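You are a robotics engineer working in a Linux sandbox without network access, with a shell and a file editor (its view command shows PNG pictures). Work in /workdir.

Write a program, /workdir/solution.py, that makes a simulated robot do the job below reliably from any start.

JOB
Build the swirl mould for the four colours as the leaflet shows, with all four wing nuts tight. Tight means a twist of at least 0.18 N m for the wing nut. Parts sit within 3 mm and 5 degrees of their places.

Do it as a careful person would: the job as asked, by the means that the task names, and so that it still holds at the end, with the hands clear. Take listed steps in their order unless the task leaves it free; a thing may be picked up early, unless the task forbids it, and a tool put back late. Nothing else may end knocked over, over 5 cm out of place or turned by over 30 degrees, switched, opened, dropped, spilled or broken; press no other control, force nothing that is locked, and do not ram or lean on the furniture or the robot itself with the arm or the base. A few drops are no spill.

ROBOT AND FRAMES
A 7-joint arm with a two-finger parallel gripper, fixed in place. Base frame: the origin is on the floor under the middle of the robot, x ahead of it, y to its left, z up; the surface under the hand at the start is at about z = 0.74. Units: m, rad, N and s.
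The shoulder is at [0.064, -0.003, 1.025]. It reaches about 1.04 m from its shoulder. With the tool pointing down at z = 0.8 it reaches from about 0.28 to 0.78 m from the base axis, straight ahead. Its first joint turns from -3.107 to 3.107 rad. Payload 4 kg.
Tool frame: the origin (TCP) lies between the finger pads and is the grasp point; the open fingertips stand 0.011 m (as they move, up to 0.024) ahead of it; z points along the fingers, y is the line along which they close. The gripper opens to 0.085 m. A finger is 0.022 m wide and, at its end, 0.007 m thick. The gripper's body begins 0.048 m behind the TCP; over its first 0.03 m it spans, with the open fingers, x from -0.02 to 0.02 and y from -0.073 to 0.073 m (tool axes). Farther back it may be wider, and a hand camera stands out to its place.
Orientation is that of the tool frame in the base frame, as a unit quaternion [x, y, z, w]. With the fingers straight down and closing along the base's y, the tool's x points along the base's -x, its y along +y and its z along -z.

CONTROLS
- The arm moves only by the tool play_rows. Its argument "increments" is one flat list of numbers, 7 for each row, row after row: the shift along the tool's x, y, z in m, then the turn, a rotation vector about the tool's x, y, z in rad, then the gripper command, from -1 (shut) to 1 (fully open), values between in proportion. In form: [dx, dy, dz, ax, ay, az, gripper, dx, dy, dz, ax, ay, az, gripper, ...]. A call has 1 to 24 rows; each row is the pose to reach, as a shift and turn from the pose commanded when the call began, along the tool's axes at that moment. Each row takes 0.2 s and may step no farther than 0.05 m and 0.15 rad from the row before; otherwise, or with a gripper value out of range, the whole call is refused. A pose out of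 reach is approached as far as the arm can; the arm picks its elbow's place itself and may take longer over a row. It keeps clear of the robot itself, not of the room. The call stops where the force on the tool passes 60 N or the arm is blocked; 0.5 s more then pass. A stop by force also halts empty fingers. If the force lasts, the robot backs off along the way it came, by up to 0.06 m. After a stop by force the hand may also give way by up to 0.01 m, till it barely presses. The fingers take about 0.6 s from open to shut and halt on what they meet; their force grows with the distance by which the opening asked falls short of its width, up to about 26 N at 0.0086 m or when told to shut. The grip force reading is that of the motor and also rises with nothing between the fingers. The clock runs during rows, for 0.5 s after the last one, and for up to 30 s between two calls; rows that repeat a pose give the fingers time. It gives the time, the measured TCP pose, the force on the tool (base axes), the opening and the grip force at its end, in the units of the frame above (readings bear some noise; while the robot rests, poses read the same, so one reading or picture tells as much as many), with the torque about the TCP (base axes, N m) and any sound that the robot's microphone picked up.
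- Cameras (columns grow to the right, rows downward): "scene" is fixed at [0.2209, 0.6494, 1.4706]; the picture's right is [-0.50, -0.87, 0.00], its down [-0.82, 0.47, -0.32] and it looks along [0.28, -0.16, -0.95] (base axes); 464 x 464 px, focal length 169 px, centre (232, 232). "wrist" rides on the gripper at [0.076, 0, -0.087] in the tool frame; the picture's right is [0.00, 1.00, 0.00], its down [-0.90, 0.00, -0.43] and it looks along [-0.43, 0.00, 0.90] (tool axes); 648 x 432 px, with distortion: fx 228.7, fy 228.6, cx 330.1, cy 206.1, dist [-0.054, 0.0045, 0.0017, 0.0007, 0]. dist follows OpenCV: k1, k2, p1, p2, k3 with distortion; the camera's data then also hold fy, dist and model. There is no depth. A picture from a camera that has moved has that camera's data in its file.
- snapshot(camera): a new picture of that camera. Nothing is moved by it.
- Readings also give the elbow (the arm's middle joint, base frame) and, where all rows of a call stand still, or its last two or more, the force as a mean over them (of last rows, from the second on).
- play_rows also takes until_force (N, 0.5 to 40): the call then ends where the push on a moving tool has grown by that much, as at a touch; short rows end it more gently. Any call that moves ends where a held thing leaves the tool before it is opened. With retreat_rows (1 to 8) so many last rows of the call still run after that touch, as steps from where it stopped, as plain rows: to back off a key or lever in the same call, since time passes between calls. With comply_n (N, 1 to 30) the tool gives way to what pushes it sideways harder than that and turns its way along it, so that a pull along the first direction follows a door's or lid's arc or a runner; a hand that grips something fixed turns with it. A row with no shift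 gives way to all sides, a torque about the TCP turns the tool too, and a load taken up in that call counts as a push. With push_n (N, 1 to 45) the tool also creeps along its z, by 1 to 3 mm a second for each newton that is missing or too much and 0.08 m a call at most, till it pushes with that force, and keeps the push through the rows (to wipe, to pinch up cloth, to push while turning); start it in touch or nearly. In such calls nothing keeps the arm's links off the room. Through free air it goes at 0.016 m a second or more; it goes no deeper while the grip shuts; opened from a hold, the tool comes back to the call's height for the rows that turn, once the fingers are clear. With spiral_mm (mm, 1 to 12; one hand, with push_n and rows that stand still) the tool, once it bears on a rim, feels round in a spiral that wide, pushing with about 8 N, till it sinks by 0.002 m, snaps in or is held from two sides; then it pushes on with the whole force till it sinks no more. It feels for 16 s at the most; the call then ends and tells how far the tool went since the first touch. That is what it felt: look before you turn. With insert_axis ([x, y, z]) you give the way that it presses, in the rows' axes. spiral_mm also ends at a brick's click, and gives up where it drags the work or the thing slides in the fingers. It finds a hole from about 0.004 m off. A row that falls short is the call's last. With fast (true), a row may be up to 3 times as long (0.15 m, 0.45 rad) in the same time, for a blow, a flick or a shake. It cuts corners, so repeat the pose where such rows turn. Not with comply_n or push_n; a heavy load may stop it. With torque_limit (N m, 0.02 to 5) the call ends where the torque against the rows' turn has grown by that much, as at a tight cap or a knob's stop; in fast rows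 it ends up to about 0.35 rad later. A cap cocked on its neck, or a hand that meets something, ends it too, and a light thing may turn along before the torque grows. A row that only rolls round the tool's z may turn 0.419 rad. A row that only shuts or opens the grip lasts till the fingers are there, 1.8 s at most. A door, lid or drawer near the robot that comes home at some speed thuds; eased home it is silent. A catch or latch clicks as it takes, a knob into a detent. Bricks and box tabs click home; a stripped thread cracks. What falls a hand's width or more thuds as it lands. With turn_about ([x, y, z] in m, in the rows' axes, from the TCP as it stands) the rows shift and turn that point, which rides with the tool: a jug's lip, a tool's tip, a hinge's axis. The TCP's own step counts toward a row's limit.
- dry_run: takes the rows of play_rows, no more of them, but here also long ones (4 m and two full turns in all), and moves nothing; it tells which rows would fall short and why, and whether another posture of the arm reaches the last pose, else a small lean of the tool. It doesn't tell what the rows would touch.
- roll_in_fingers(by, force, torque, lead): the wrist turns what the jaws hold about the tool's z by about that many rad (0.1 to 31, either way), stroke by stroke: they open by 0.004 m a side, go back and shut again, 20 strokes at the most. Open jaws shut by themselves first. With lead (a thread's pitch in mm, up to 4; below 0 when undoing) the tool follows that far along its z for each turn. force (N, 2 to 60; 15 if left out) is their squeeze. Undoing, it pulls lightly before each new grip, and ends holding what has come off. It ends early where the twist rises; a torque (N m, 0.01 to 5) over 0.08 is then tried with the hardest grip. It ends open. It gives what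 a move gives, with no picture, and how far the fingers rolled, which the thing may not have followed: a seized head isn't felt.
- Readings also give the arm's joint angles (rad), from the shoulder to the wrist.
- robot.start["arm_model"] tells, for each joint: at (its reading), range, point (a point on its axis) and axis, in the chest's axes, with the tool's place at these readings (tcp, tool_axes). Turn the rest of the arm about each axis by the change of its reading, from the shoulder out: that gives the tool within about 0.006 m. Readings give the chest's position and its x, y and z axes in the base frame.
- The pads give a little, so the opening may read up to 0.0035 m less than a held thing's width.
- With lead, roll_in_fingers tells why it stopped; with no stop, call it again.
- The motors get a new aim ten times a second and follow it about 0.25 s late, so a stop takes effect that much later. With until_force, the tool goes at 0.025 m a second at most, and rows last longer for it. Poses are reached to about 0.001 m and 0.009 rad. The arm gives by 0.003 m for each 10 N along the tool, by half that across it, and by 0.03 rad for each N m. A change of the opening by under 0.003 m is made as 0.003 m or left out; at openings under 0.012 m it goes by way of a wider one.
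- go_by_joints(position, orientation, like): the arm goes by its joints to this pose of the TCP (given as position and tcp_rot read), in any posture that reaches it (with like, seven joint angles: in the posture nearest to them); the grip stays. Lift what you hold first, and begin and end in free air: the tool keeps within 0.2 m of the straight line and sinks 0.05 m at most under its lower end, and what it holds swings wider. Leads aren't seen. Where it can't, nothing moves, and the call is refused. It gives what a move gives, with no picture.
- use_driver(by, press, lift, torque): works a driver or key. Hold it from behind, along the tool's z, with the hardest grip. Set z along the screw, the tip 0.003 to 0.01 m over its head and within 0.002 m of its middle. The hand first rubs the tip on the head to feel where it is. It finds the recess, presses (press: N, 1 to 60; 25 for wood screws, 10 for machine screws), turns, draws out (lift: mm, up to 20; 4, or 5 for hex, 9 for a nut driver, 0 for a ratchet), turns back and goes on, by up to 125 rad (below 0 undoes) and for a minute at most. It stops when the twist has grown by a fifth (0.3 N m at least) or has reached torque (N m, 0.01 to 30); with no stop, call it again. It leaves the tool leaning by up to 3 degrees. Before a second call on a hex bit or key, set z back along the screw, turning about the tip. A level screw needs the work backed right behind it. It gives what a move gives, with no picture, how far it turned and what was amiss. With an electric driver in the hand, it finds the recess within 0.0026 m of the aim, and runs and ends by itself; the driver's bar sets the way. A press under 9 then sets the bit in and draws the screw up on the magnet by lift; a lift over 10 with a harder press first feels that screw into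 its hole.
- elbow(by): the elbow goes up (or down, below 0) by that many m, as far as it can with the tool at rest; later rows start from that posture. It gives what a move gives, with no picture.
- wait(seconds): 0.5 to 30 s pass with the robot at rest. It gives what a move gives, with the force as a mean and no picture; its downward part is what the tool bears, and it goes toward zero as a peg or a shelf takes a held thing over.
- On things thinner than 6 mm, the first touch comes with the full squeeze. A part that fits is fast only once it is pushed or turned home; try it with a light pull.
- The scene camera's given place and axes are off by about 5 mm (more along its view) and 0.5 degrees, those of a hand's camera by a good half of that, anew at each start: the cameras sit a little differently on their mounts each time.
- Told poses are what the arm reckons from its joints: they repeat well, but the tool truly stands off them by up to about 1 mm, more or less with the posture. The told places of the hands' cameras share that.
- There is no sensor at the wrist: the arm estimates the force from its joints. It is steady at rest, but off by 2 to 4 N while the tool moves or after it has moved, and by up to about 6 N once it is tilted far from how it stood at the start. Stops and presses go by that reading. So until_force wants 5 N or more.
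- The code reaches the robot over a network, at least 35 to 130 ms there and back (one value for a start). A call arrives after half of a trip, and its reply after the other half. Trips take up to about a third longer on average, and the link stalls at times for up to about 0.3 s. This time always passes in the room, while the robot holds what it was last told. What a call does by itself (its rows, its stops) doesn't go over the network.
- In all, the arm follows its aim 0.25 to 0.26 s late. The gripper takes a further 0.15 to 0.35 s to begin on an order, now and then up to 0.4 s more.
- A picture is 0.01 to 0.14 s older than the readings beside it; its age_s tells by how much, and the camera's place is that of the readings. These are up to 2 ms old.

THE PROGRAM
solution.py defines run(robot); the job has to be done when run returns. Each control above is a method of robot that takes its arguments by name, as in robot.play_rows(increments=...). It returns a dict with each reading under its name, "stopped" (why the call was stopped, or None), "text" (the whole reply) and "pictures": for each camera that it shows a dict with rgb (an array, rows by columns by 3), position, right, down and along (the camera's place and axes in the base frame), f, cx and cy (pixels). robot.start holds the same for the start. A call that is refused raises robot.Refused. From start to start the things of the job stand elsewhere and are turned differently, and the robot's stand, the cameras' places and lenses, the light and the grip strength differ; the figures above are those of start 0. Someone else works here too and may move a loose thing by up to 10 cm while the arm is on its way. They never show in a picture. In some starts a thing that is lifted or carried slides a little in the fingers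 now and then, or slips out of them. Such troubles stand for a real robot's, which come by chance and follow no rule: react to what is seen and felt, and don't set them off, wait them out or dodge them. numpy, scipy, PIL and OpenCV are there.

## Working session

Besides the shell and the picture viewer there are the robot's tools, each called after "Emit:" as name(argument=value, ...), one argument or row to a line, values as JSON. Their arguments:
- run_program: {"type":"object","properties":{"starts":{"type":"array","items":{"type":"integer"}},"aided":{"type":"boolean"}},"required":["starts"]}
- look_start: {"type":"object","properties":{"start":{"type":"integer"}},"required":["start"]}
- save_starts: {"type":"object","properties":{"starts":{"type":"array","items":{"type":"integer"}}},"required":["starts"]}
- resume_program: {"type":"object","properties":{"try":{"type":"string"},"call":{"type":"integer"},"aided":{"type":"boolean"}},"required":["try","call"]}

Start 0 reads:
time_s: 0.0
position: [0.2911, 0.3322, 1.0473]
tcp_rot: [0.0, 1.0, 0.0, 0.0]
force: [0.0, 0.0, 0.0]
ft_torque: [0.0, 0.0, 0.0]
opening: 0.0851
finger_force: 0.0
joint angles: [0.897, 0.243, -0.08, 1.576, 0.021, 1.323, 2.161]
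elbow: [0.1269, 0.0749, 1.4332]
chest position: [0.0, -0.0, 1.0246]
chest axes: [[1.0, 0.0, 0.0], [0.0, 1.0, 0.0], [0.0, 0.0, 1.0]]
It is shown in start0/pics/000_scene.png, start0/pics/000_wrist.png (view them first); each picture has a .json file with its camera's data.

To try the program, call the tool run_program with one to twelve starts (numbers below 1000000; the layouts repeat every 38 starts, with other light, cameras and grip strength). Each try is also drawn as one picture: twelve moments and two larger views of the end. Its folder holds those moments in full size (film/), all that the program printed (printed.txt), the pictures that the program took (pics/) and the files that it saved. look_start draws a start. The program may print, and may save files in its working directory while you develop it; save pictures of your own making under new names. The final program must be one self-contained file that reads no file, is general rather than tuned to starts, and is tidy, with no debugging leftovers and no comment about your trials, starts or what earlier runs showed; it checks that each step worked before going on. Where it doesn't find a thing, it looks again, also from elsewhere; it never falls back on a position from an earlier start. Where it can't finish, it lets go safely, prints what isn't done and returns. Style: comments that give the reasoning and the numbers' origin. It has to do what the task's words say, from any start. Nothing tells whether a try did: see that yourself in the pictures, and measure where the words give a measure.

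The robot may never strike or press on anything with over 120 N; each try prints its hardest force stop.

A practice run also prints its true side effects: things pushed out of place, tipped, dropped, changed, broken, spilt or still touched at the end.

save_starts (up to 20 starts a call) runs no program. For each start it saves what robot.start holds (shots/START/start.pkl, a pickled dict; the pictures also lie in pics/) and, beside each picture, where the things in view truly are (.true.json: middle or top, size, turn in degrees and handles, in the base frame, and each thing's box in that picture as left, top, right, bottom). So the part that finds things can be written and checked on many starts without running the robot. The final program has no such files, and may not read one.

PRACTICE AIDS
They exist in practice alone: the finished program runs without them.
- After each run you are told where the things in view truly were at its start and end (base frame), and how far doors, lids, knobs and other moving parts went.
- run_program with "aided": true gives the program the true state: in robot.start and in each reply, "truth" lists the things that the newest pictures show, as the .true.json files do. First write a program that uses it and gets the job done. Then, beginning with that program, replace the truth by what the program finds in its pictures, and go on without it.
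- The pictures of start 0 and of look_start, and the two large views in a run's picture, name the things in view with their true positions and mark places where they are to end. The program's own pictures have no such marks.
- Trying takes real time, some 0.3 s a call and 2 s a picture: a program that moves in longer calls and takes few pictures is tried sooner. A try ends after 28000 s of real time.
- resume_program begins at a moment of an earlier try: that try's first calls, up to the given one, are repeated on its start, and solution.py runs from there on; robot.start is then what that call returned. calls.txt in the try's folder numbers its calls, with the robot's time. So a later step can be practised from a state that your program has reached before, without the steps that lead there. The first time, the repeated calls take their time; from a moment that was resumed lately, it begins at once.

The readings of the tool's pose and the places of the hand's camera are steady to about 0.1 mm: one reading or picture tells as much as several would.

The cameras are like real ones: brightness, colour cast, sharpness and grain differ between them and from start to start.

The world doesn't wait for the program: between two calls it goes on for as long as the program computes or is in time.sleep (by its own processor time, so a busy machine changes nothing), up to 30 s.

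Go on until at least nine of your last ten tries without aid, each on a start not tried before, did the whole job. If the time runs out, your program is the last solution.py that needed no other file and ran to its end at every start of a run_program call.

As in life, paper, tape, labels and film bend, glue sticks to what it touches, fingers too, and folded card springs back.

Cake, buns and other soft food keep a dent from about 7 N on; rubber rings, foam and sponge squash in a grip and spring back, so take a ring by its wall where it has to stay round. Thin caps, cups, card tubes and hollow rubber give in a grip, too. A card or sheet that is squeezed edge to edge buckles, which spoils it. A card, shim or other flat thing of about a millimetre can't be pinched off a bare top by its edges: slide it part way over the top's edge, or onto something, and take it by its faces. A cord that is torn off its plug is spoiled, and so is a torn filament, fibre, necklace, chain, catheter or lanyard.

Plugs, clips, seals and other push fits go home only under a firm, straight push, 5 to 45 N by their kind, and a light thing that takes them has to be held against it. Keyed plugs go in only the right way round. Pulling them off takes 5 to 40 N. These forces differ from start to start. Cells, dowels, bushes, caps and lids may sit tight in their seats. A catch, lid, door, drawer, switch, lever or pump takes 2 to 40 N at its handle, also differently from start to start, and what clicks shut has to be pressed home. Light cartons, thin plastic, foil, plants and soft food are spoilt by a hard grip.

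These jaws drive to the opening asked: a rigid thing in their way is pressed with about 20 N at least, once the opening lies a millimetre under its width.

```bash
cd /workdir; ls -laR . | head -50; cat start0/pics/*.json; nproc; free -g; python3 -c "import cv2, scipy, numpy; print(cv2.__version__, scipy.__version__, numpy.__version__)"
```

```text
.:
total 16
drwxr-xr-x  4 agent agent 4096 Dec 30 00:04 .
drwxr-xr-x 22 root  root  4096 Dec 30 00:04 ..
drwxr-xr-x  2 agent agent 4096 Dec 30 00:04 pics
drwxr-xr-x  3 agent agent 4096 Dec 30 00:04 start0

./pics:
total 8
drwxr-xr-x 2 agent agent 4096 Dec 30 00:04 .
drwxr-xr-x 4 agent agent 4096 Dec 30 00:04 ..

./start0:
total 12
drwxr-xr-x 3 agent agent 4096 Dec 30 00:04 .
drwxr-xr-x 4 agent agent 4096 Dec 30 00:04 ..
drwxr-xr-x 2 agent agent 4096 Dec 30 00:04 pics

./start0/pics:
total 728
drwxr-xr-x 2 agent agent   4096 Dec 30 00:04 .
drwxr-xr-x 3 agent agent   4096 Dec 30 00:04 ..
-rw-r--r-- 1 agent agent    197 Jan  1  1970 000_scene.json
-rw-r--r-- 1 agent agent 315535 Jan  1  1970 000_scene.png
-rw-r--r-- 1 agent agent    271 Jan  1  1970 000_wrist.json
-rw-r--r-- 1 agent agent 405512 Jan  1  1970 000_wrist.png
{"position": [0.2209, 0.6494, 1.4706], "right": [-0.496, -0.8683, 0.0], "down": [-0.8232, 0.4703, -0.318], "along": [0.2761, -0.1577, -0.9481], "f": 168.9, "cx": 232.0, "cy": 232.0, "age_s": 0.083}{"position": [0.2145, 0.3316, 1.1332], "right": [-0.001, 1.0, 0.0015], "down": [0.9016, 0.0003, 0.4327], "along": [0.4327, 0.0017, -0.9016], "f": 228.7, "cx": 330.1, "cy": 206.1, "fy": 228.6, "dist": [-0.054, 0.0045, 0.0017, 0.0007, 0], "model": "radial", "age_s": 0.111}2
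               total        used        free      shared  buff/cache   available
Mem:               3           0           3           0           0           3
Swap:              0           0           0
4.12.0 1.16.1 2.3.5
```

View /workdir/start0/pics/000_scene.png

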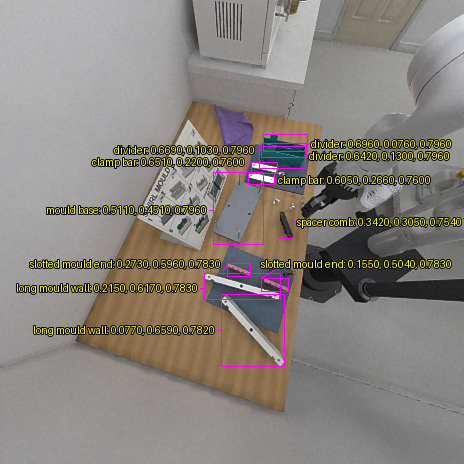

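View /workdir/start0/pics/000_wrist.png

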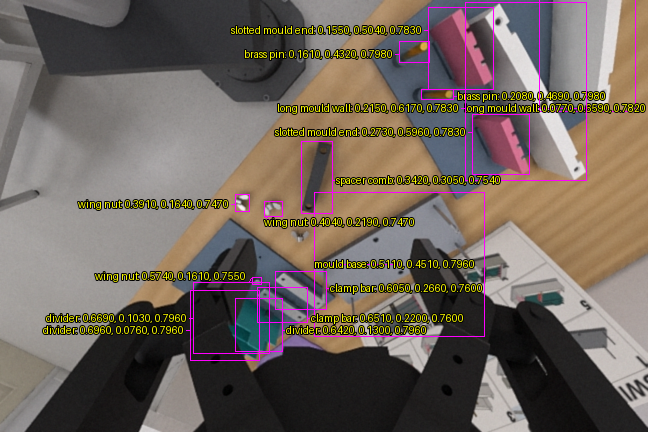

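Emit:
save_starts(
  starts=[0,1,2,3,4,5,6,7,8,9,10,11,12,13,14,15,16,17,18,19],
)

```text
shots/0: start.pkl, pics/000_scene.true.json, pics/000_wrist.true.json
shots/1: start.pkl, pics/000_scene.true.json, pics/000_wrist.true.json
shots/2: start.pkl, pics/000_scene.true.json, pics/000_wrist.true.json
shots/3: start.pkl, pics/000_scene.true.json, pics/000_wrist.true.json
shots/4: start.pkl, pics/000_scene.true.json, pics/000_wrist.true.json
shots/5: start.pkl, pics/000_scene.true.json, pics/000_wrist.true.json
shots/6: start.pkl, pics/000_scene.true.json, pics/000_wrist.true.json
shots/7: start.pkl, pics/000_scene.true.json, pics/000_wrist.true.json
shots/8: start.pkl, pics/000_scene.true.json, pics/000_wrist.true.json
shots/9: start.pkl, pics/000_scene.true.json, pics/000_wrist.true.json
shots/10: start.pkl, pics/000_scene.true.json, pics/000_wrist.true.json
shots/11: start.pkl, pics/000_scene.true.json, pics/000_wrist.true.json
shots/12: start.pkl, pics/000_scene.true.json, pics/000_wrist.true.json
shots/13: start.pkl, pics/000_scene.true.json, pics/000_wrist.true.json
shots/14: start.pkl, pics/000_scene.true.json, pics/000_wrist.true.json
shots/15: start.pkl, pics/000_scene.true.json, pics/000_wrist.true.json
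shots/16: start.pkl, pics/000_scene.true.json, pics/000_wrist.true.json
shots/17: start.pkl, pics/000_scene.true.json, pics/000_wrist.true.json
shots/18: start.pkl, pics/000_scene.true.json, pics/000_wrist.true.json
shots/19: start.pkl, pics/000_scene.true.json, pics/000_wrist.true.json
```

```bash
cd /workdir; ls -R shots/0; cat shots/0/pics/000_scene.true.json; echo; cat shots/0/pics/000_wrist.true.json; python3 -c "
import pickle
d=pickle.load(open('shots/0/start.pkl','rb'))
for k,v in d.items():
    if k!='pictures': print(k,':',v)
    else:
        for c,p in v.items(): print(c,{a:(b if a!='rgb' else b.shape) for a,b in p.items()})
"
```

```text
shots/0:
pics
start.pkl

shots/0/pics:
000_scene.json
000_scene.png
000_scene.true.json
000_wrist.json
000_wrist.png
000_wrist.true.json
{"time_s": 0.0, "things": [{"name": "mould base", "centre": [0.511, 0.451, 0.796], "size": [0.29, 0.132, 0.112], "yaw": 126.0, "tilt": 0, "foot_top_z": [0.74, 0.852], "box": [213, 172, 263, 244]}, {"name": "brass pin", "centre": [0.161, 0.432, 0.798], "size": [0.01, 0.01, 0.1], "yaw": -52.0, "tilt": 0, "foot_top_z": [0.748, 0.848]}, {"name": "brass pin", "centre": [0.208, 0.469, 0.798], "size": [0.01, 0.01, 0.1], "yaw": -52.0, "tilt": 0, "foot_top_z": [0.748, 0.848]}, {"name": "long mould wall", "centre": [0.077, 0.659, 0.782], "size": [0.282, 0.02, 0.07], "yaw": 15.0, "tilt": 6, "foot_top_z": [0.74, 0.824], "box": [221, 294, 284, 366]}, {"name": "long mould wall", "centre": [0.215, 0.617, 0.783], "size": [0.282, 0.02, 0.07], "yaw": 45.0, "tilt": 0, "foot_top_z": [0.748, 0.818], "box": [204, 273, 280, 299]}, {"name": "slotted mould end", "centre": [0.155, 0.504, 0.783], "size": [0.092, 0.012, 0.07], "yaw": 38.0, "tilt": 0, "foot_top_z": [0.748, 0.818], "box": [261, 278, 288, 291]}, {"name":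 "slotted mould end", "centre": [0.273, 0.596, 0.783], "size": [0.092, 0.012, 0.07], "yaw": 38.0, "tilt": 0, "foot_top_z": [0.748, 0.818], "box": [227, 263, 250, 276]}, {"name": "divider", "centre": [0.642, 0.13, 0.796], "size": [0.216, 0.003, 0.096], "yaw": 45.0, "tilt": 0, "foot_top_z": [0.748, 0.844], "box": [259, 146, 305, 168]}, {"name": "divider", "centre": [0.669, 0.103, 0.796], "size": [0.216, 0.003, 0.096], "yaw": -135.0, "tilt": 0, "foot_top_z": [0.748, 0.844], "box": [261, 143, 306, 157]}, {"name": "divider", "centre": [0.696, 0.076, 0.796], "size": [0.216, 0.003, 0.096], "yaw": 45.0, "tilt": 0, "foot_top_z": [0.748, 0.844], "box": [263, 134, 307, 151]}, {"name": "spacer comb", "centre": [0.342, 0.305, 0.754], "size": [0.126, 0.022, 0.028], "yaw": 164.0, "tilt": 0, "foot_top_z": [0.74, 0.768], "box": [279, 211, 293, 238]}, {"name": "clamp bar", "centre": [0.605, 0.266, 0.76], "size": [0.03, 0.126, 0.008], "yaw": -45.0, "tilt": 0, "foot_top_z": [0.756, 0.764], "box": [248, 173, 274, 184]}, {"name": "clamp bar", "centre": [0.651, 0.22, 0.76], "size": [0.03, 0.126, 0.008], "yaw": -45.0, "tilt": 0, "foot_top_z": [0.756, 0.764], "box": [251, 162, 277, 173]}, {"name": "wing nut", "centre": [0.391, 0.164, 0.747], "size": [0.035, 0.015, 0.021], "yaw": 158.0, "tilt": 90, "foot_top_z": [0.74, 0.755]}, {"name": "wing nut", "centre": [0.574, 0.161, 0.755], "size": [0.035, 0.015, 0.021], "yaw": -156.0, "tilt": 90, "foot_top_z": [0.748, 0.763]}, {"name": "wing nut", "centre": [0.404, 0.219, 0.747], "size": [0.035, 0.015, 0.021], "yaw": 117.0, "tilt": 90, "foot_top_z": [0.74, 0.755]}]}
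{"time_s": 0.0, "things": [{"name": "mould base", "centre": [0.511, 0.451, 0.796], "size": [0.29, 0.132, 0.112], "yaw": 126.0, "tilt": 0, "foot_top_z": [0.74, 0.852], "box": [314, 192, 484, 336]}, {"name": "brass pin", "centre": [0.161, 0.432, 0.798], "size": [0.01, 0.01, 0.1], "yaw": -52.0, "tilt": 0, "foot_top_z": [0.748, 0.848], "box": [399, 41, 429, 62]}, {"name": "brass pin", "centre": [0.208, 0.469, 0.798], "size": [0.01, 0.01, 0.1], "yaw": -52.0, "tilt": 0, "foot_top_z": [0.748, 0.848], "box": [421, 89, 453, 99]}, {"name": "long mould wall", "centre": [0.077, 0.659, 0.782], "size": [0.282, 0.02, 0.07], "yaw": 15.0, "tilt": 6, "foot_top_z": [0.74, 0.824], "box": [539, -29, 635, 111]}, {"name": "long mould wall", "centre": [0.215, 0.617, 0.783], "size": [0.282, 0.02, 0.07], "yaw": 45.0, "tilt": 0, "foot_top_z": [0.748, 0.818], "box": [465, 2, 586, 180]}, {"name": "slotted mould end", "centre": [0.155, 0.504, 0.783], "size": [0.092, 0.012, 0.07], "yaw": 38.0, "tilt": 0, "foot_top_z": [0.748, 0.818], "box": [428, 7, 493, 89]}, {"name": "slotted mould end", "centre": [0.273, 0.596, 0.783], "size": [0.092, 0.012, 0.07], "yaw": 38.0, "tilt": 0, "foot_top_z": [0.748, 0.818], "box": [472, 114, 529, 174]}, {"name": "divider", "centre": [0.642, 0.13, 0.796], "size": [0.216, 0.003, 0.096], "yaw": 45.0, "tilt": 0, "foot_top_z": [0.748, 0.844], "box": [235, 298, 282, 351]}, {"name": "divider", "centre": [0.669, 0.103, 0.796], "size": [0.216, 0.003, 0.096], "yaw": -135.0, "tilt": 0, "foot_top_z": [0.748, 0.844], "box": [193, 282, 269, 353]}, {"name": "divider", "centre": [0.696, 0.076, 0.796], "size": [0.216, 0.003, 0.096], "yaw": 45.0, "tilt": 0, "foot_top_z": [0.748, 0.844], "box": [190, 290, 259, 360]}, {"name": "spacer comb", "centre": [0.342, 0.305, 0.754], "size": [0.126,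 0.022, 0.028], "yaw": 164.0, "tilt": 0, "foot_top_z": [0.74, 0.768], "box": [301, 141, 332, 213]}, {"name": "clamp bar", "centre": [0.605, 0.266, 0.76], "size": [0.03, 0.126, 0.008], "yaw": -45.0, "tilt": 0, "foot_top_z": [0.756, 0.764], "box": [275, 271, 326, 309]}, {"name": "clamp bar", "centre": [0.651, 0.22, 0.76], "size": [0.03, 0.126, 0.008], "yaw": -45.0, "tilt": 0, "foot_top_z": [0.756, 0.764], "box": [257, 287, 307, 322]}, {"name": "wing nut", "centre": [0.391, 0.164, 0.747], "size": [0.035, 0.015, 0.021], "yaw": 158.0, "tilt": 90, "foot_top_z": [0.74, 0.755], "box": [235, 194, 249, 211]}, {"name": "wing nut", "centre": [0.574, 0.161, 0.755], "size": [0.035, 0.015, 0.021], "yaw": -156.0, "tilt": 90, "foot_top_z": [0.748, 0.763], "box": [252, 277, 261, 284]}, {"name": "wing nut", "centre": [0.404, 0.219, 0.747], "size": [0.035, 0.015, 0.021], "yaw": 117.0, "tilt": 90, "foot_top_z": [0.74, 0.755], "box": [264, 201, 282, 216]}]}stopped : None
text : time_s: 0.0
position: [0.2911, 0.3322, 1.0473]
tcp_rot: [0.0, 1.0, 0.0, 0.0]
force: [0.0, 0.0, 0.0]
ft_torque: [0.0, 0.0, 0.0]
opening: 0.0851
finger_force: 0.0
joint angles: [0.897, 0.243, -0.08, 1.576, 0.021, 1.323, 2.161]
elbow: [0.1269, 0.0749, 1.4332]
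chest position: [0.0, -0.0, 1.0246]
chest axes: [[1.0, 0.0, 0.0], [0.0, 1.0, 0.0], [0.0, 0.0, 1.0]]
time_s : 0.0
position : [0.2911, 0.3322, 1.0473]
tcp_rot : [0.0, 1.0, 0.0, 0.0]
force : [0.0, 0.0, 0.0]
ft_torque : [0.0, 0.0, 0.0]
opening : 0.0851
finger_force : 0.0
joint angles : [0.897, 0.243, -0.08, 1.576, 0.021, 1.323, 2.161]
elbow : [0.1269, 0.0749, 1.4332]
chest position : [0.0, -0.0, 1.0246]
chest axes : [[1.0, 0.0, 0.0], [0.0, 1.0, 0.0], [0.0, 0.0, 1.0]]
scene {'position': array([0.2209, 0.6494, 1.4706]), 'right': array([-0.496 , -0.8683,  0.    ]), 'down': array([-0.8232,  0.4703, -0.318 ]), 'along': array([ 0.2761, -0.1577, -0.9481]), 'f': 168.9, 'cx': 232.0, 'cy': 232.0, 'age_s': 0.083, 'rgb': (464, 464, 3)}
wrist {'position': array([0.2145, 0.3316, 1.1332]), 'right': array([-0.001 ,  1.    ,  0.0015]), 'down': array([9.016e-01, 3.000e-04, 4.327e-01]), 'along': array([ 0.4327,  0.0017, -0.9016]), 'f': 228.7, 'cx': 330.1, 'cy': 206.1, 'fy': 228.6, 'dist': array([-0.054 ,  0.0045,  0.0017,  0.0007,  0.    ]), 'model': 'radial', 'age_s': 0.111, 'rgb': (432, 648, 3)}
arm_model : {'at': [0.89762, 0.2419, -0.08029, 1.57673, 0.02007, 1.32331, 2.16037], 'range': [[-3.05433, 3.05433], [-2.19911, 2.19911], [-3.05433, 3.05433], [0.03491, 2.53073], [-3.05433, 3.05433], [-2.04204, 2.04204], [-3.05433, 3.05433]], 'point': [[0.06, 0.0, -0.1284], [0.0642, -0.0034, 0.0], [0.1006, 0.0321, 0.2043], [0.1267, 0.075, 0.4086], [0.234, 0.2465, 0.3578], [0.291, 0.3319, 0.3319], [0.291, 0.332, 0.1644]], 'axis': [[0.0, 0.0, 1.0], [-0.7818, 0.6235, 0.0], [-0.1494, -0.1873, -0.9709], [-0.8278, 0.5607, 0.0192], [-0.5399, -0.8055, 0.2446], [-0.8307, 0.5567, -0.0003], [-0.0006, -0.0002, 1.0]], 'slides': [False, False, False, False, False, False, False], 'tcp': [0.2911, 0.3321, 0.0224], 'tool_axes':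 [[-1.0, 0.0008, -0.0006], [0.0008, 1.0, 0.0002], [0.0006, 0.0002, -1.0]]}
```

Emit:
save_starts(
  starts=[20,21,22,23,24,25,26,27,28,29,30,31,32,33,34,35,36,37],
)

```text
shots/20: start.pkl, pics/000_scene.true.json, pics/000_wrist.true.json
shots/21: start.pkl, pics/000_scene.true.json, pics/000_wrist.true.json
shots/22: start.pkl, pics/000_scene.true.json, pics/000_wrist.true.json
shots/23: start.pkl, pics/000_scene.true.json, pics/000_wrist.true.json
shots/24: start.pkl, pics/000_scene.true.json, pics/000_wrist.true.json
shots/25: start.pkl, pics/000_scene.true.json, pics/000_wrist.true.json
shots/26: start.pkl, pics/000_scene.true.json, pics/000_wrist.true.json
shots/27: start.pkl, pics/000_scene.true.json, pics/000_wrist.true.json
shots/28: start.pkl, pics/000_scene.true.json, pics/000_wrist.true.json
shots/29: start.pkl, pics/000_scene.true.json, pics/000_wrist.true.json
shots/30: start.pkl, pics/000_scene.true.json, pics/000_wrist.true.json
shots/31: start.pkl, pics/000_scene.true.json, pics/000_wrist.true.json
shots/32: start.pkl, pics/000_scene.true.json, pics/000_wrist.true.json
shots/33: start.pkl, pics/000_scene.true.json, pics/000_wrist.true.json
shots/34: start.pkl, pics/000_scene.true.json, pics/000_wrist.true.json
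shots/35: start.pkl, pics/000_scene.true.json, pics/000_wrist.true.json
shots/36: start.pkl, pics/000_scene.true.json, pics/000_wrist.true.json
shots/37: start.pkl, pics/000_scene.true.json, pics/000_wrist.true.json
```

```bash
cd /workdir; mkdir -p v; python3 -c "
import cv2, numpy as np
a=cv2.imread('shots/0/pics/000_scene.png')[90:420,60:350]
cv2.imwrite('v/a.png',cv2.resize(a,None,fx=4,fy=4,interpolation=cv2.INTER_CUBIC))
a=cv2.imread('shots/0/pics/000_wrist.png')
cv2.imwrite('v/b.png',cv2.resize(a,None,fx=2.4,fy=2.4,interpolation=cv2.INTER_CUBIC))
ims=[cv2.imread(f'shots/{i}/pics/000_scene.png') for i in range(1,13)]
cv2.imwrite('v/c.png',np.vstack([np.hstack(ims[i*4:i*4+4]) for i in range(3)]))
"
```

```text
(no output)
```

View /workdir/v/a.png

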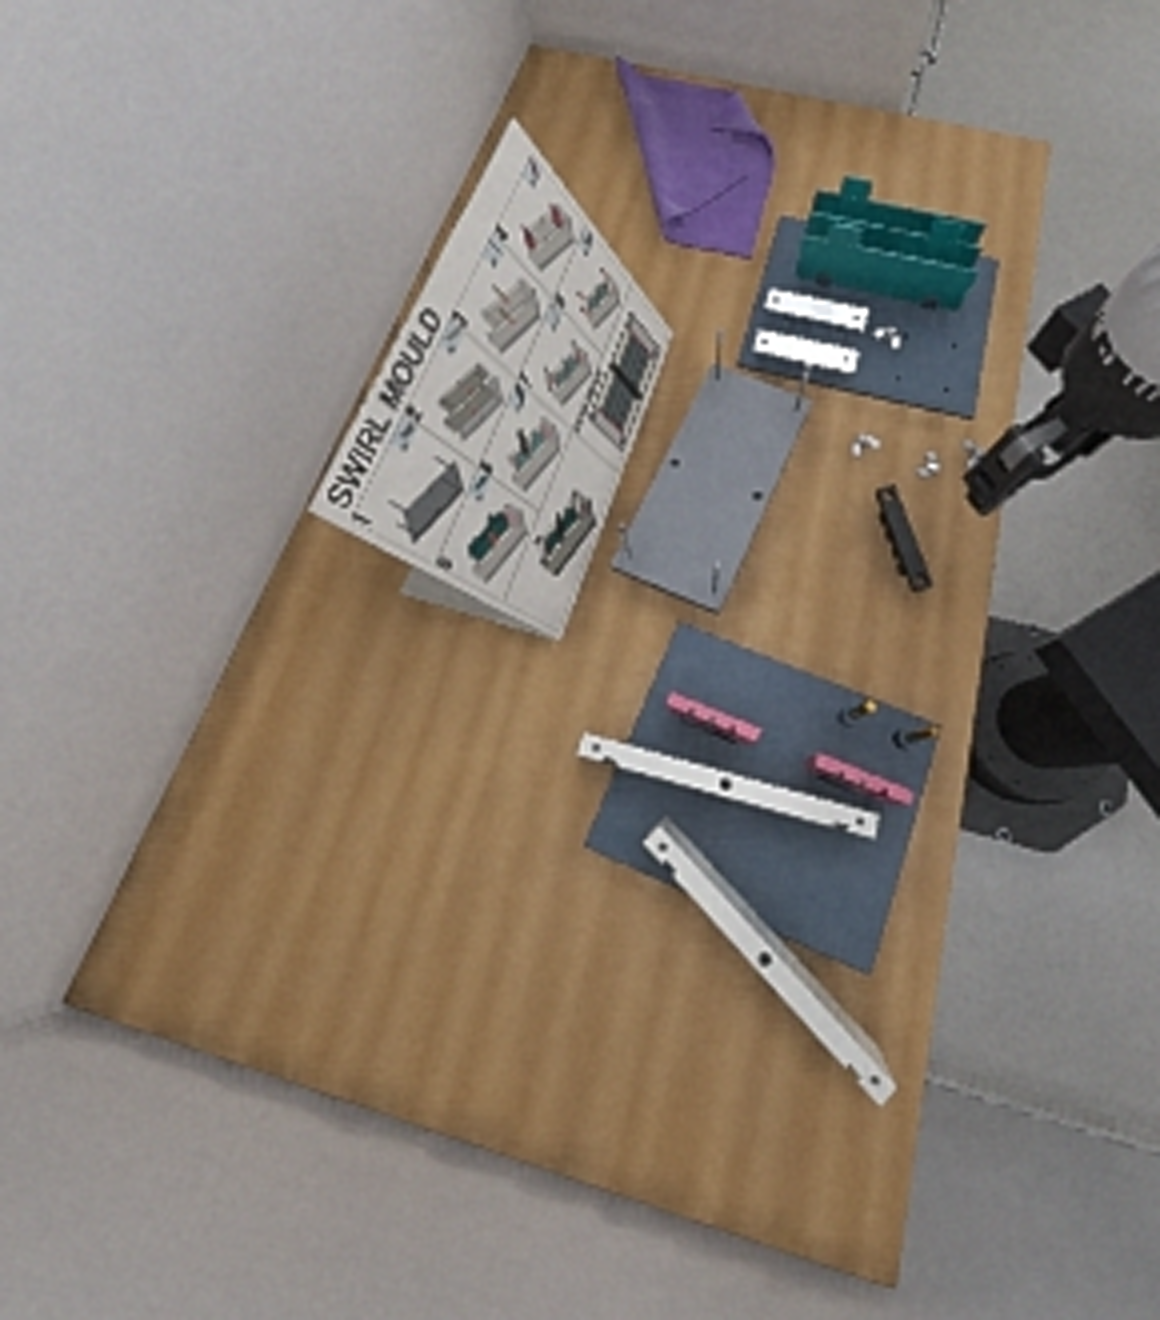

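View /workdir/v/b.png

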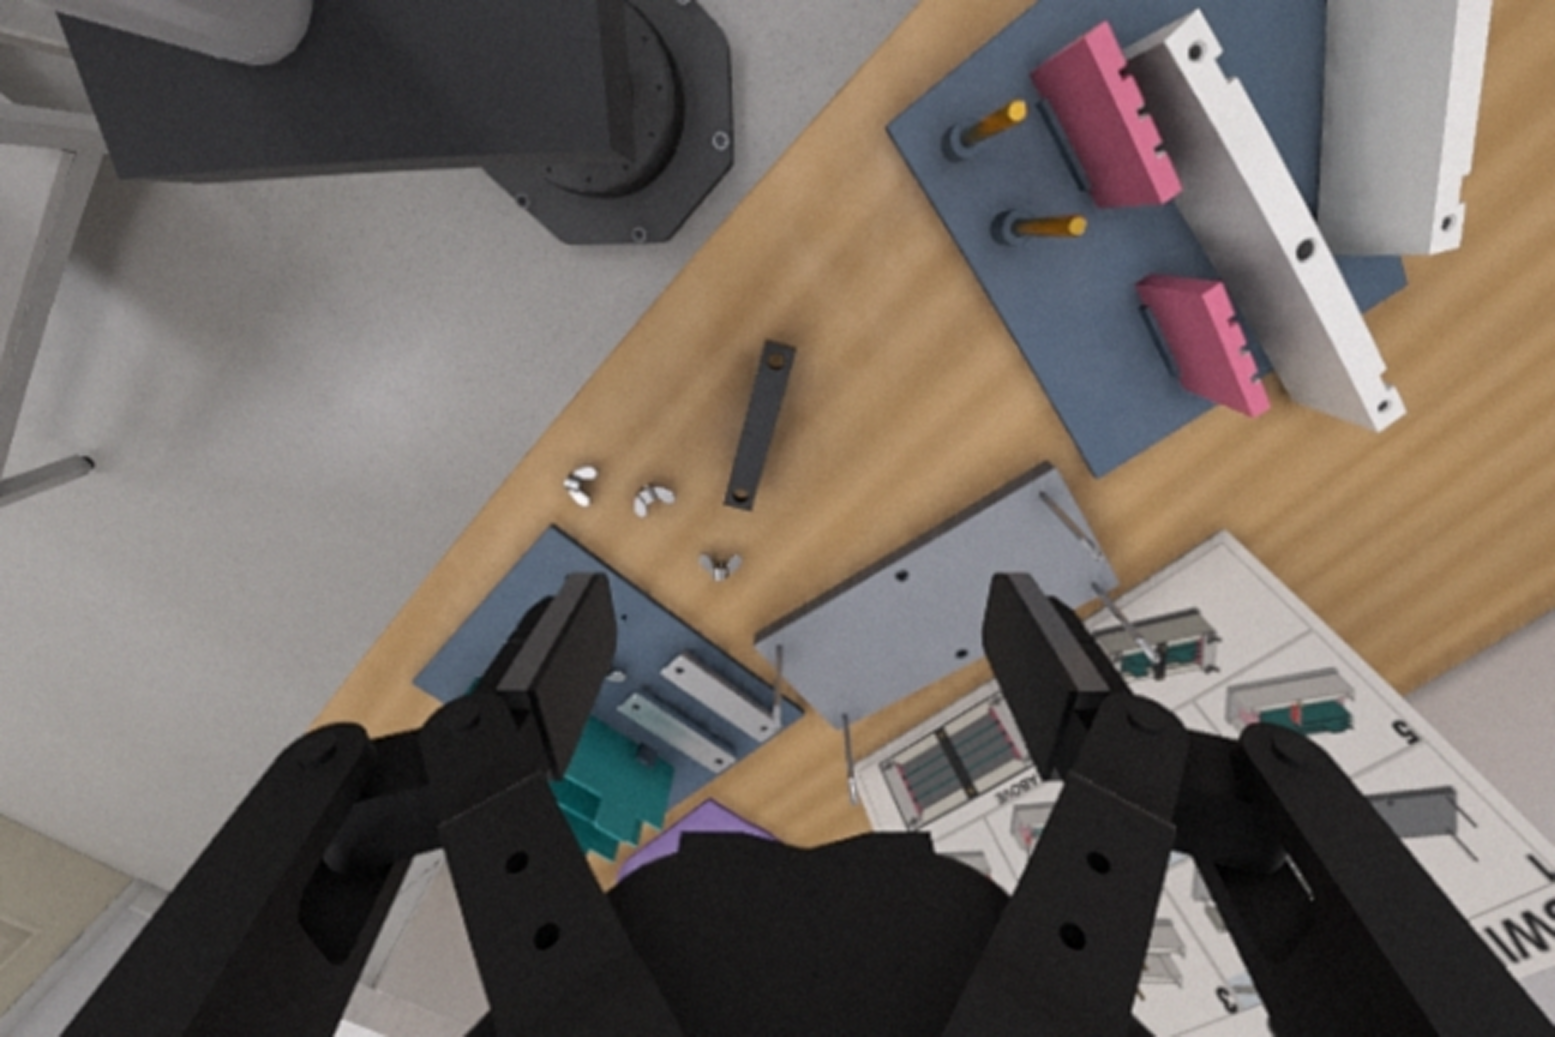

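View /workdir/v/c.png

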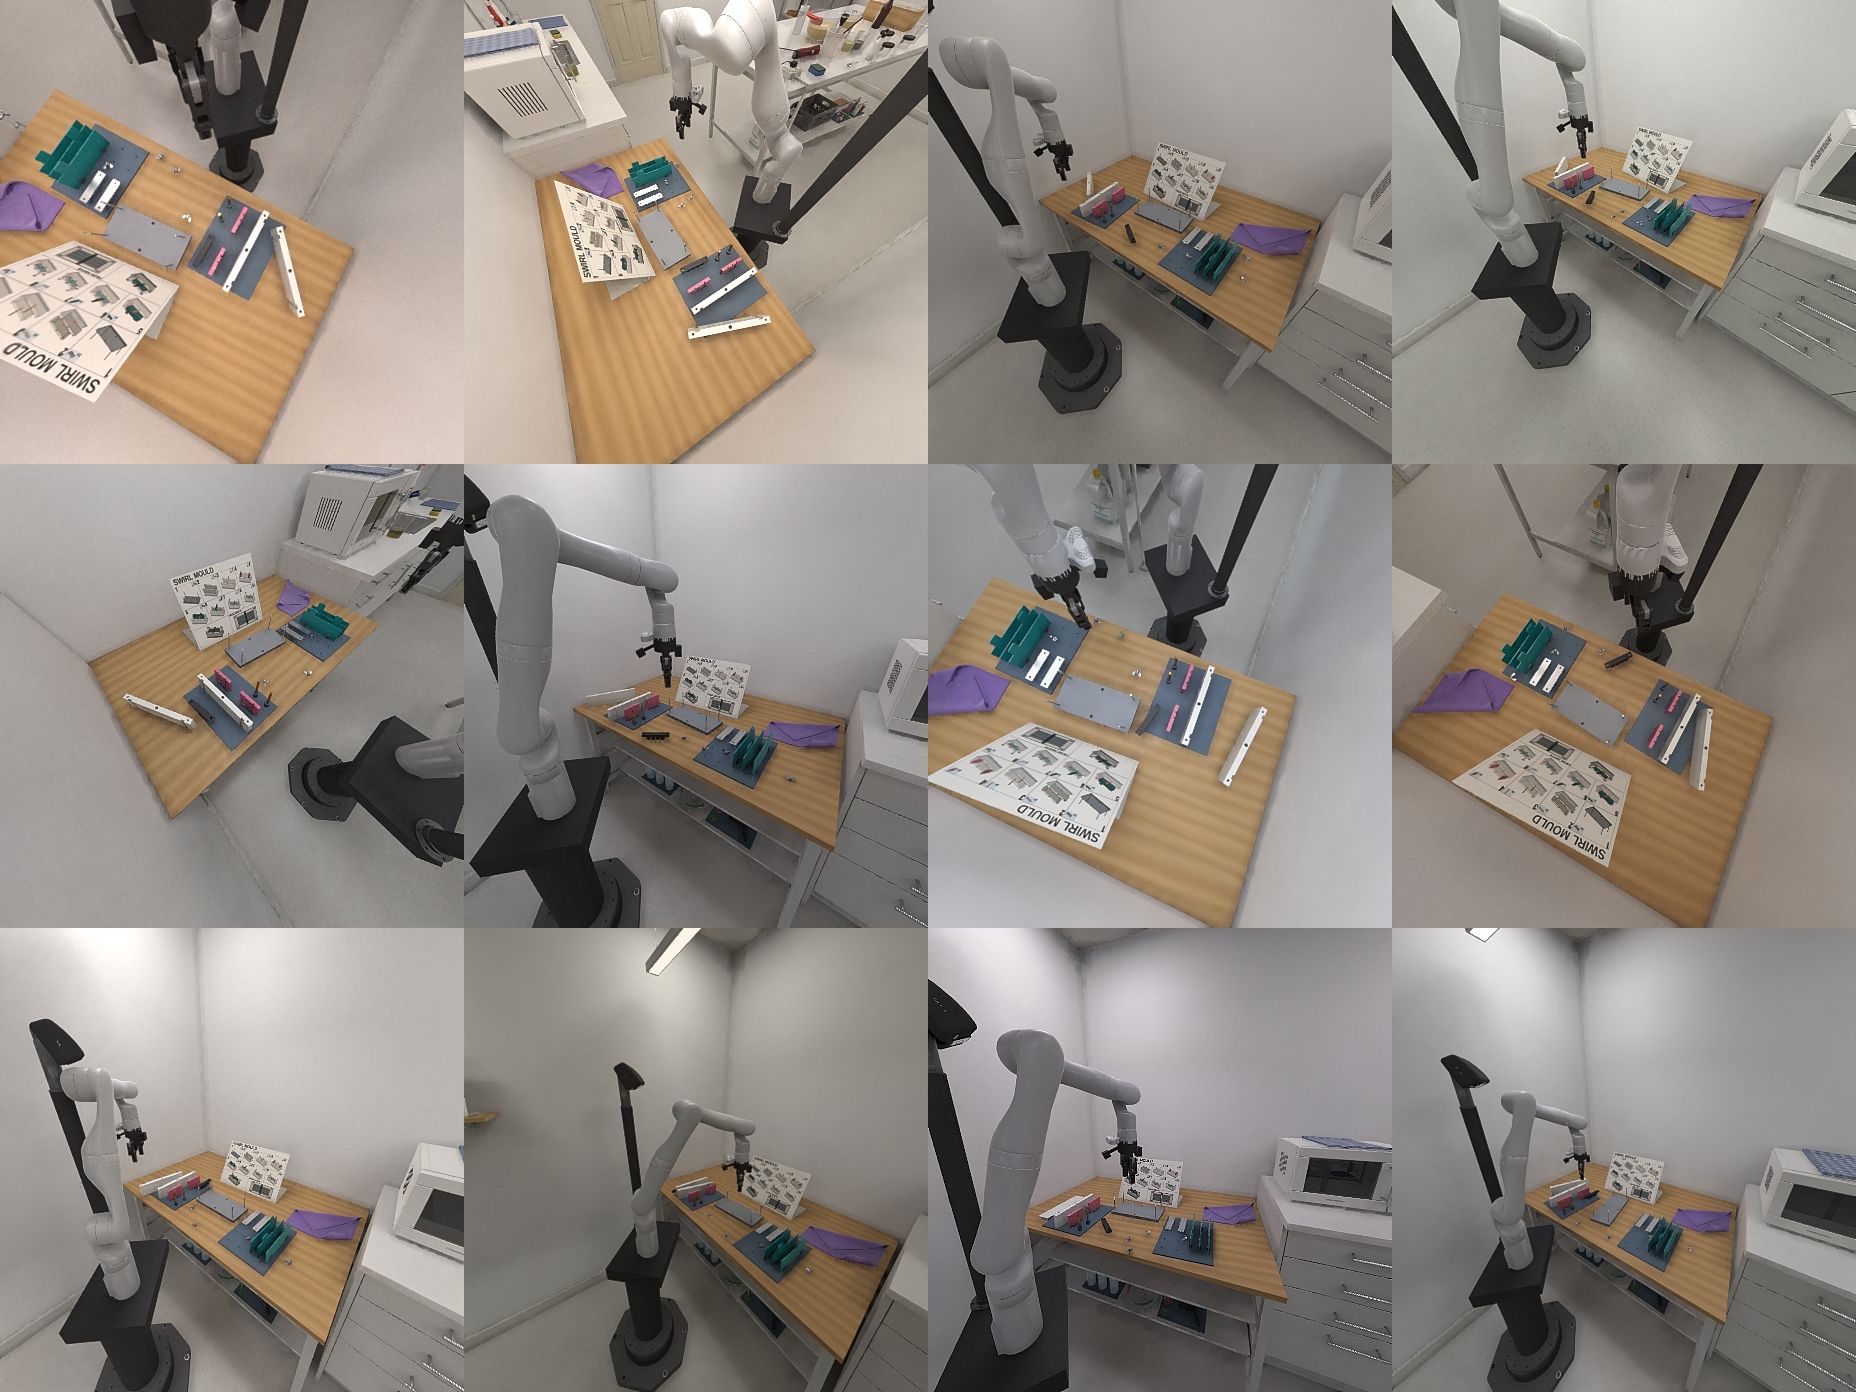

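```bash
cd /workdir; cat > tab.py <<'E'
import json,pickle,numpy as np,sys
for i in map(int,sys.argv[1:]):
    d=pickle.load(open(f'shots/{i}/start.pkl','rb'))
    th={}
    for c in ('scene','wrist'):
        for t in json.load(open(f'shots/{i}/pics/000_{c}.true.json'))['things']:
            th[(t['name'],tuple(t['centre']))]=t
    print('==',i,d['position'],d['tcp_rot'],'sh',np.round(np.array(d['arm_model']['point'][1])+d['chest position'],3), 'cam',d['pictures']['scene']['position'],d['pictures']['scene']['f'],d['pictures']['wrist']['f'],d['pictures']['wrist']['rgb'].shape)
    for k,t in sorted(th.items()):
        print('  ',t['name'],t['centre'],t['size'] if i<3 else '',t['yaw'],t['tilt'],{a:b for a,b in t.items() if a not in('name','centre','size','yaw','tilt','foot_top_z','box')} or '')
E
python3 tab.py 1 2 3 4 5 6
```

```text
== 1 [0.2155, 0.4062, 1.0742] [0.0, 1.0, 0.0, 0.0] sh [ 0.065 -0.002  1.025] cam [0.2199 0.6496 1.3104] 155.5 228.7 (432, 648, 3)
   brass pin [0.191, 0.493, 0.798] [0.01, 0.01, 0.1] -44.0 0 
   brass pin [0.233, 0.536, 0.798] [0.01, 0.01, 0.1] -44.0 0 
   clamp bar [0.605, 0.336, 0.76] [0.03, 0.126, 0.008] -45.0 0 
   clamp bar [0.651, 0.29, 0.76] [0.03, 0.126, 0.008] -45.0 0 
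   divider [0.642, 0.201, 0.796] [0.216, 0.003, 0.096] 45.0 0 
   divider [0.669, 0.174, 0.796] [0.216, 0.003, 0.096] -135.0 0 
   divider [0.696, 0.147, 0.796] [0.216, 0.003, 0.096] 45.0 0 
   long mould wall [0.07, 0.76, 0.78] [0.282, 0.02, 0.07] -93.0 3 
   long mould wall [0.182, 0.662, 0.783] [0.282, 0.02, 0.07] 46.0 0 
   mould base [0.504, 0.521, 0.796] [0.29, 0.132, 0.112] -40.0 0 
   slotted mould end [0.176, 0.563, 0.783] [0.092, 0.012, 0.07] 46.0 0 
   slotted mould end [0.281, 0.67, 0.783] [0.092, 0.012, 0.07] 46.0 0 
   spacer comb [0.32, 0.625, 0.762] [0.126, 0.022, 0.028] 46.0 0 
   wing nut [0.351, 0.492, 0.747] [0.035, 0.015, 0.021] 133.0 90 
   wing nut [0.393, 0.229, 0.747] [0.035, 0.015, 0.021] 34.0 90 
   wing nut [0.586, 0.221, 0.755] [0.035, 0.015, 0.021] 174.0 90 
== 2 [0.4897, -0.0668, 0.9835] [-0.001, 1.0, 0.0, 0.0] sh [ 0.063 -0.004  1.025] cam [0.2205 0.6484 1.4708] 172.3 228.7 (432, 648, 3)
   clamp bar [0.605, 0.195, 0.76] [0.03, 0.126, 0.008] -45.0 0 
   clamp bar [0.651, 0.149, 0.76] [0.03, 0.126, 0.008] -45.0 0 
   divider [0.642, 0.059, 0.796] [0.216, 0.003, 0.096] 45.0 0 
   divider [0.669, 0.032, 0.796] [0.216, 0.003, 0.096] -135.0 0 
   divider [0.696, 0.006, 0.796] [0.216, 0.003, 0.096] 45.0 0 
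   divider board [0.623, 0.078, 0.753] [0.25, 0.3, 0.026] -45.0 0 
   long mould wall [0.112, 0.64, 0.782] [0.282, 0.02, 0.07] -154.0 7 
   long mould wall [0.149, 0.529, 0.783] [0.282, 0.02, 0.07] 48.0 0 
   mould base [0.473, 0.371, 0.796] [0.29, 0.132, 0.112] -40.0 0 
   slotted mould end [0.147, 0.43, 0.783] [0.092, 0.012, 0.07] 48.0 0 
   slotted mould end [0.247, 0.541, 0.783] [0.092, 0.012, 0.07] 48.0 0 
   spacer comb [0.29, 0.46, 0.762] [0.126, 0.022, 0.028] -137.0 0 
   wing nut [0.417, 0.114, 0.747] [0.035, 0.015, 0.021] 71.0 90 
   wing nut [0.442, 0.177, 0.747] [0.035, 0.015, 0.021] -167.0 90 
   wing nut [0.563, -0.087, 0.747] [0.035, 0.015, 0.021] 169.0 90 
   wing nut [0.566, 0.064, 0.758] [0.035, 0.015, 0.021] -50.0 0 
== 3 [0.0987, 0.4491, 1.0034] [0.0, 1.0, 0.0, 0.0] sh [ 6.500e-02 -1.000e-03  1.025e+00] cam [ 0.4003 -0.4974  1.4716] 220.8 228.7 (432, 648, 3)
   brass pin [0.229, 0.396, 0.798]  -40.0 0 
   brass pin [0.267, 0.442, 0.798]  -40.0 0 
   clamp bar [0.641, 0.23, 0.76]  -45.0 0 
   clamp bar [0.687, 0.184, 0.76]  -45.0 0 
   divider [0.677, 0.095, 0.796]  45.0 0 
   divider [0.704, 0.068, 0.796]  -135.0 0 
   divider [0.731, 0.041, 0.796]  45.0 0 
   long mould wall [0.132, 0.693, 0.781]  -84.0 3 
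   long mould wall [0.206, 0.564, 0.783]  50.0 0 
   mould base [0.532, 0.408, 0.796]  -41.0 0 
   mould wall board [0.229, 0.545, 0.756]  -40.0 0 
   slotted mould end [0.208, 0.465, 0.783]  50.0 0 
   slotted mould end [0.304, 0.581, 0.783]  50.0 0 
   spacer comb [0.355, 0.282, 0.754]  -77.0 0 
   wing nut [0.79, -0.021, 0.747]  75.0 90 
== 4 [0.3135, 0.367, 1.0161] [0.0, 1.0, 0.0, 0.0] sh [ 0.064 -0.003  1.025] cam [ 0.4003 -0.4974  1.3115] 180.0 228.7 (432, 648, 3)
   brass pin [0.207, 0.47, 0.798]  -44.0 0 
   brass pin [0.248, 0.514, 0.798]  -44.0 0 
   clamp bar [0.641, 0.301, 0.76]  -45.0 0 
   clamp bar [0.687, 0.255, 0.76]  -45.0 0 
   divider [0.677, 0.165, 0.796]  45.0 0 
   divider [0.704, 0.139, 0.796]  -135.0 0 
   divider [0.731, 0.112, 0.796]  45.0 0 
   long mould wall [0.107, 0.748, 0.781]  87.0 3 
   long mould wall [0.195, 0.64, 0.783]  46.0 0 
   mould base [0.511, 0.483, 0.796]  -37.0 0 
   mould wall board [0.217, 0.619, 0.756]  -44.0 0 
   slotted mould end [0.191, 0.541, 0.783]  46.0 0 
   slotted mould end [0.294, 0.649, 0.783]  46.0 0 
   spacer comb [0.31, 0.392, 0.754]  76.0 0 
   wing nut [0.427, 0.228, 0.747]  -159.0 90 
   wing nut [0.477, 0.255, 0.747]  -22.0 90 
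== 5 [0.4438, -0.3135, 1.0438] [0.0, 1.0, 0.0, 0.0] sh [ 0.058 -0.005  1.025] cam [0.4013 0.4989 1.3109] 155.5 228.7 (432, 648, 3)
   brass pin [0.518, 0.216, 0.798]  -88.0 0 
   brass pin [0.578, 0.218, 0.798]  -88.0 0 
   clamp bar [0.716, -0.255, 0.76]  -90.0 0 
   clamp bar [0.716, -0.19, 0.76]  -90.0 0 
   divider [0.646, -0.388, 0.796]  0.0 0 
   divider [0.646, -0.35, 0.796]  -180.0 0 
   divider [0.646, -0.312, 0.796]  0.0 0 
   long mould wall [0.628, 0.345, 0.783]  2.0 0 
   long mould wall [0.752, 0.547, 0.775]  28.0 0 
   mould base [0.779, 0.013, 0.796]  -96.0 0 
   slotted mould end [0.555, 0.277, 0.783]  2.0 0 
   slotted mould end [0.705, 0.283, 0.783]  2.0 0 
   spacer comb [0.659, 0.427, 0.762]  -170.0 0 
   wing nut [0.505, -0.045, 0.747]  50.0 90 
   wing nut [0.596, 0.134, 0.747]  -85.0 90 
   wing nut [0.628, -0.252, 0.755]  -108.0 90 
== 6 [0.4186, 0.1907, 1.0645] [0.0, 1.0, 0.0, 0.0] sh [ 0.06  -0.005  1.024] cam [ 0.4006 -0.4969  1.3125] 206.7 228.7 (432, 648, 3)
   brass pin [0.248, 0.432, 0.798]  -45.0 0 
   brass pin [0.291, 0.474, 0.798]  -45.0 0 
   clamp bar [0.676, 0.266, 0.76]  -45.0 0 
   clamp bar [0.722, 0.22, 0.76]  -45.0 0 
   divider [0.713, 0.13, 0.796]  45.0 0 
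   divider [0.74, 0.103, 0.796]  -135.0 0 
   divider [0.767, 0.076, 0.796]  45.0 0 
   long mould wall [0.088, 0.734, 0.775]  18.0 0 
   long mould wall [0.224, 0.58, 0.783]  -137.0 0 
   mould base [0.552, 0.435, 0.796]  -51.0 0 
   slotted mould end [0.234, 0.503, 0.783]  45.0 0 
   slotted mould end [0.34, 0.609, 0.783]  45.0 0 
   spacer comb [0.355, 0.303, 0.754]  170.0 0 
   wing nut [0.482, 0.269, 0.747]  31.0 90 
   wing nut [0.637, 0.135, 0.758]  -50.0 0 
   wing nut [0.824, -0.026, 0.747]  138.0 90 
```

Emit:
look_start(
  start=1,
)

```text
time_s: 0.0
position: [0.2155, 0.4062, 1.0742]
tcp_rot: [0.0, 1.0, 0.0, 0.0]
force: [0.0, 0.0, 0.0]
ft_torque: [0.0, 0.0, 0.0]
opening: 0.0852
finger_force: 0.0
joint angles: [1.192, 0.298, -0.014, 1.41, 0.003, 1.433, 1.936]
elbow: [0.111, 0.113, 1.4271]
chest position: [-0.0001, -0.0, 1.0248]
chest axes: [[1.0, -0.0002, 0.0], [0.0002, 1.0, 0.0], [0.0, 0.0, 1.0]]
pictures: runs/003_start1/pics/000_scene.png, runs/003_start1/pics/000_wrist.png
```

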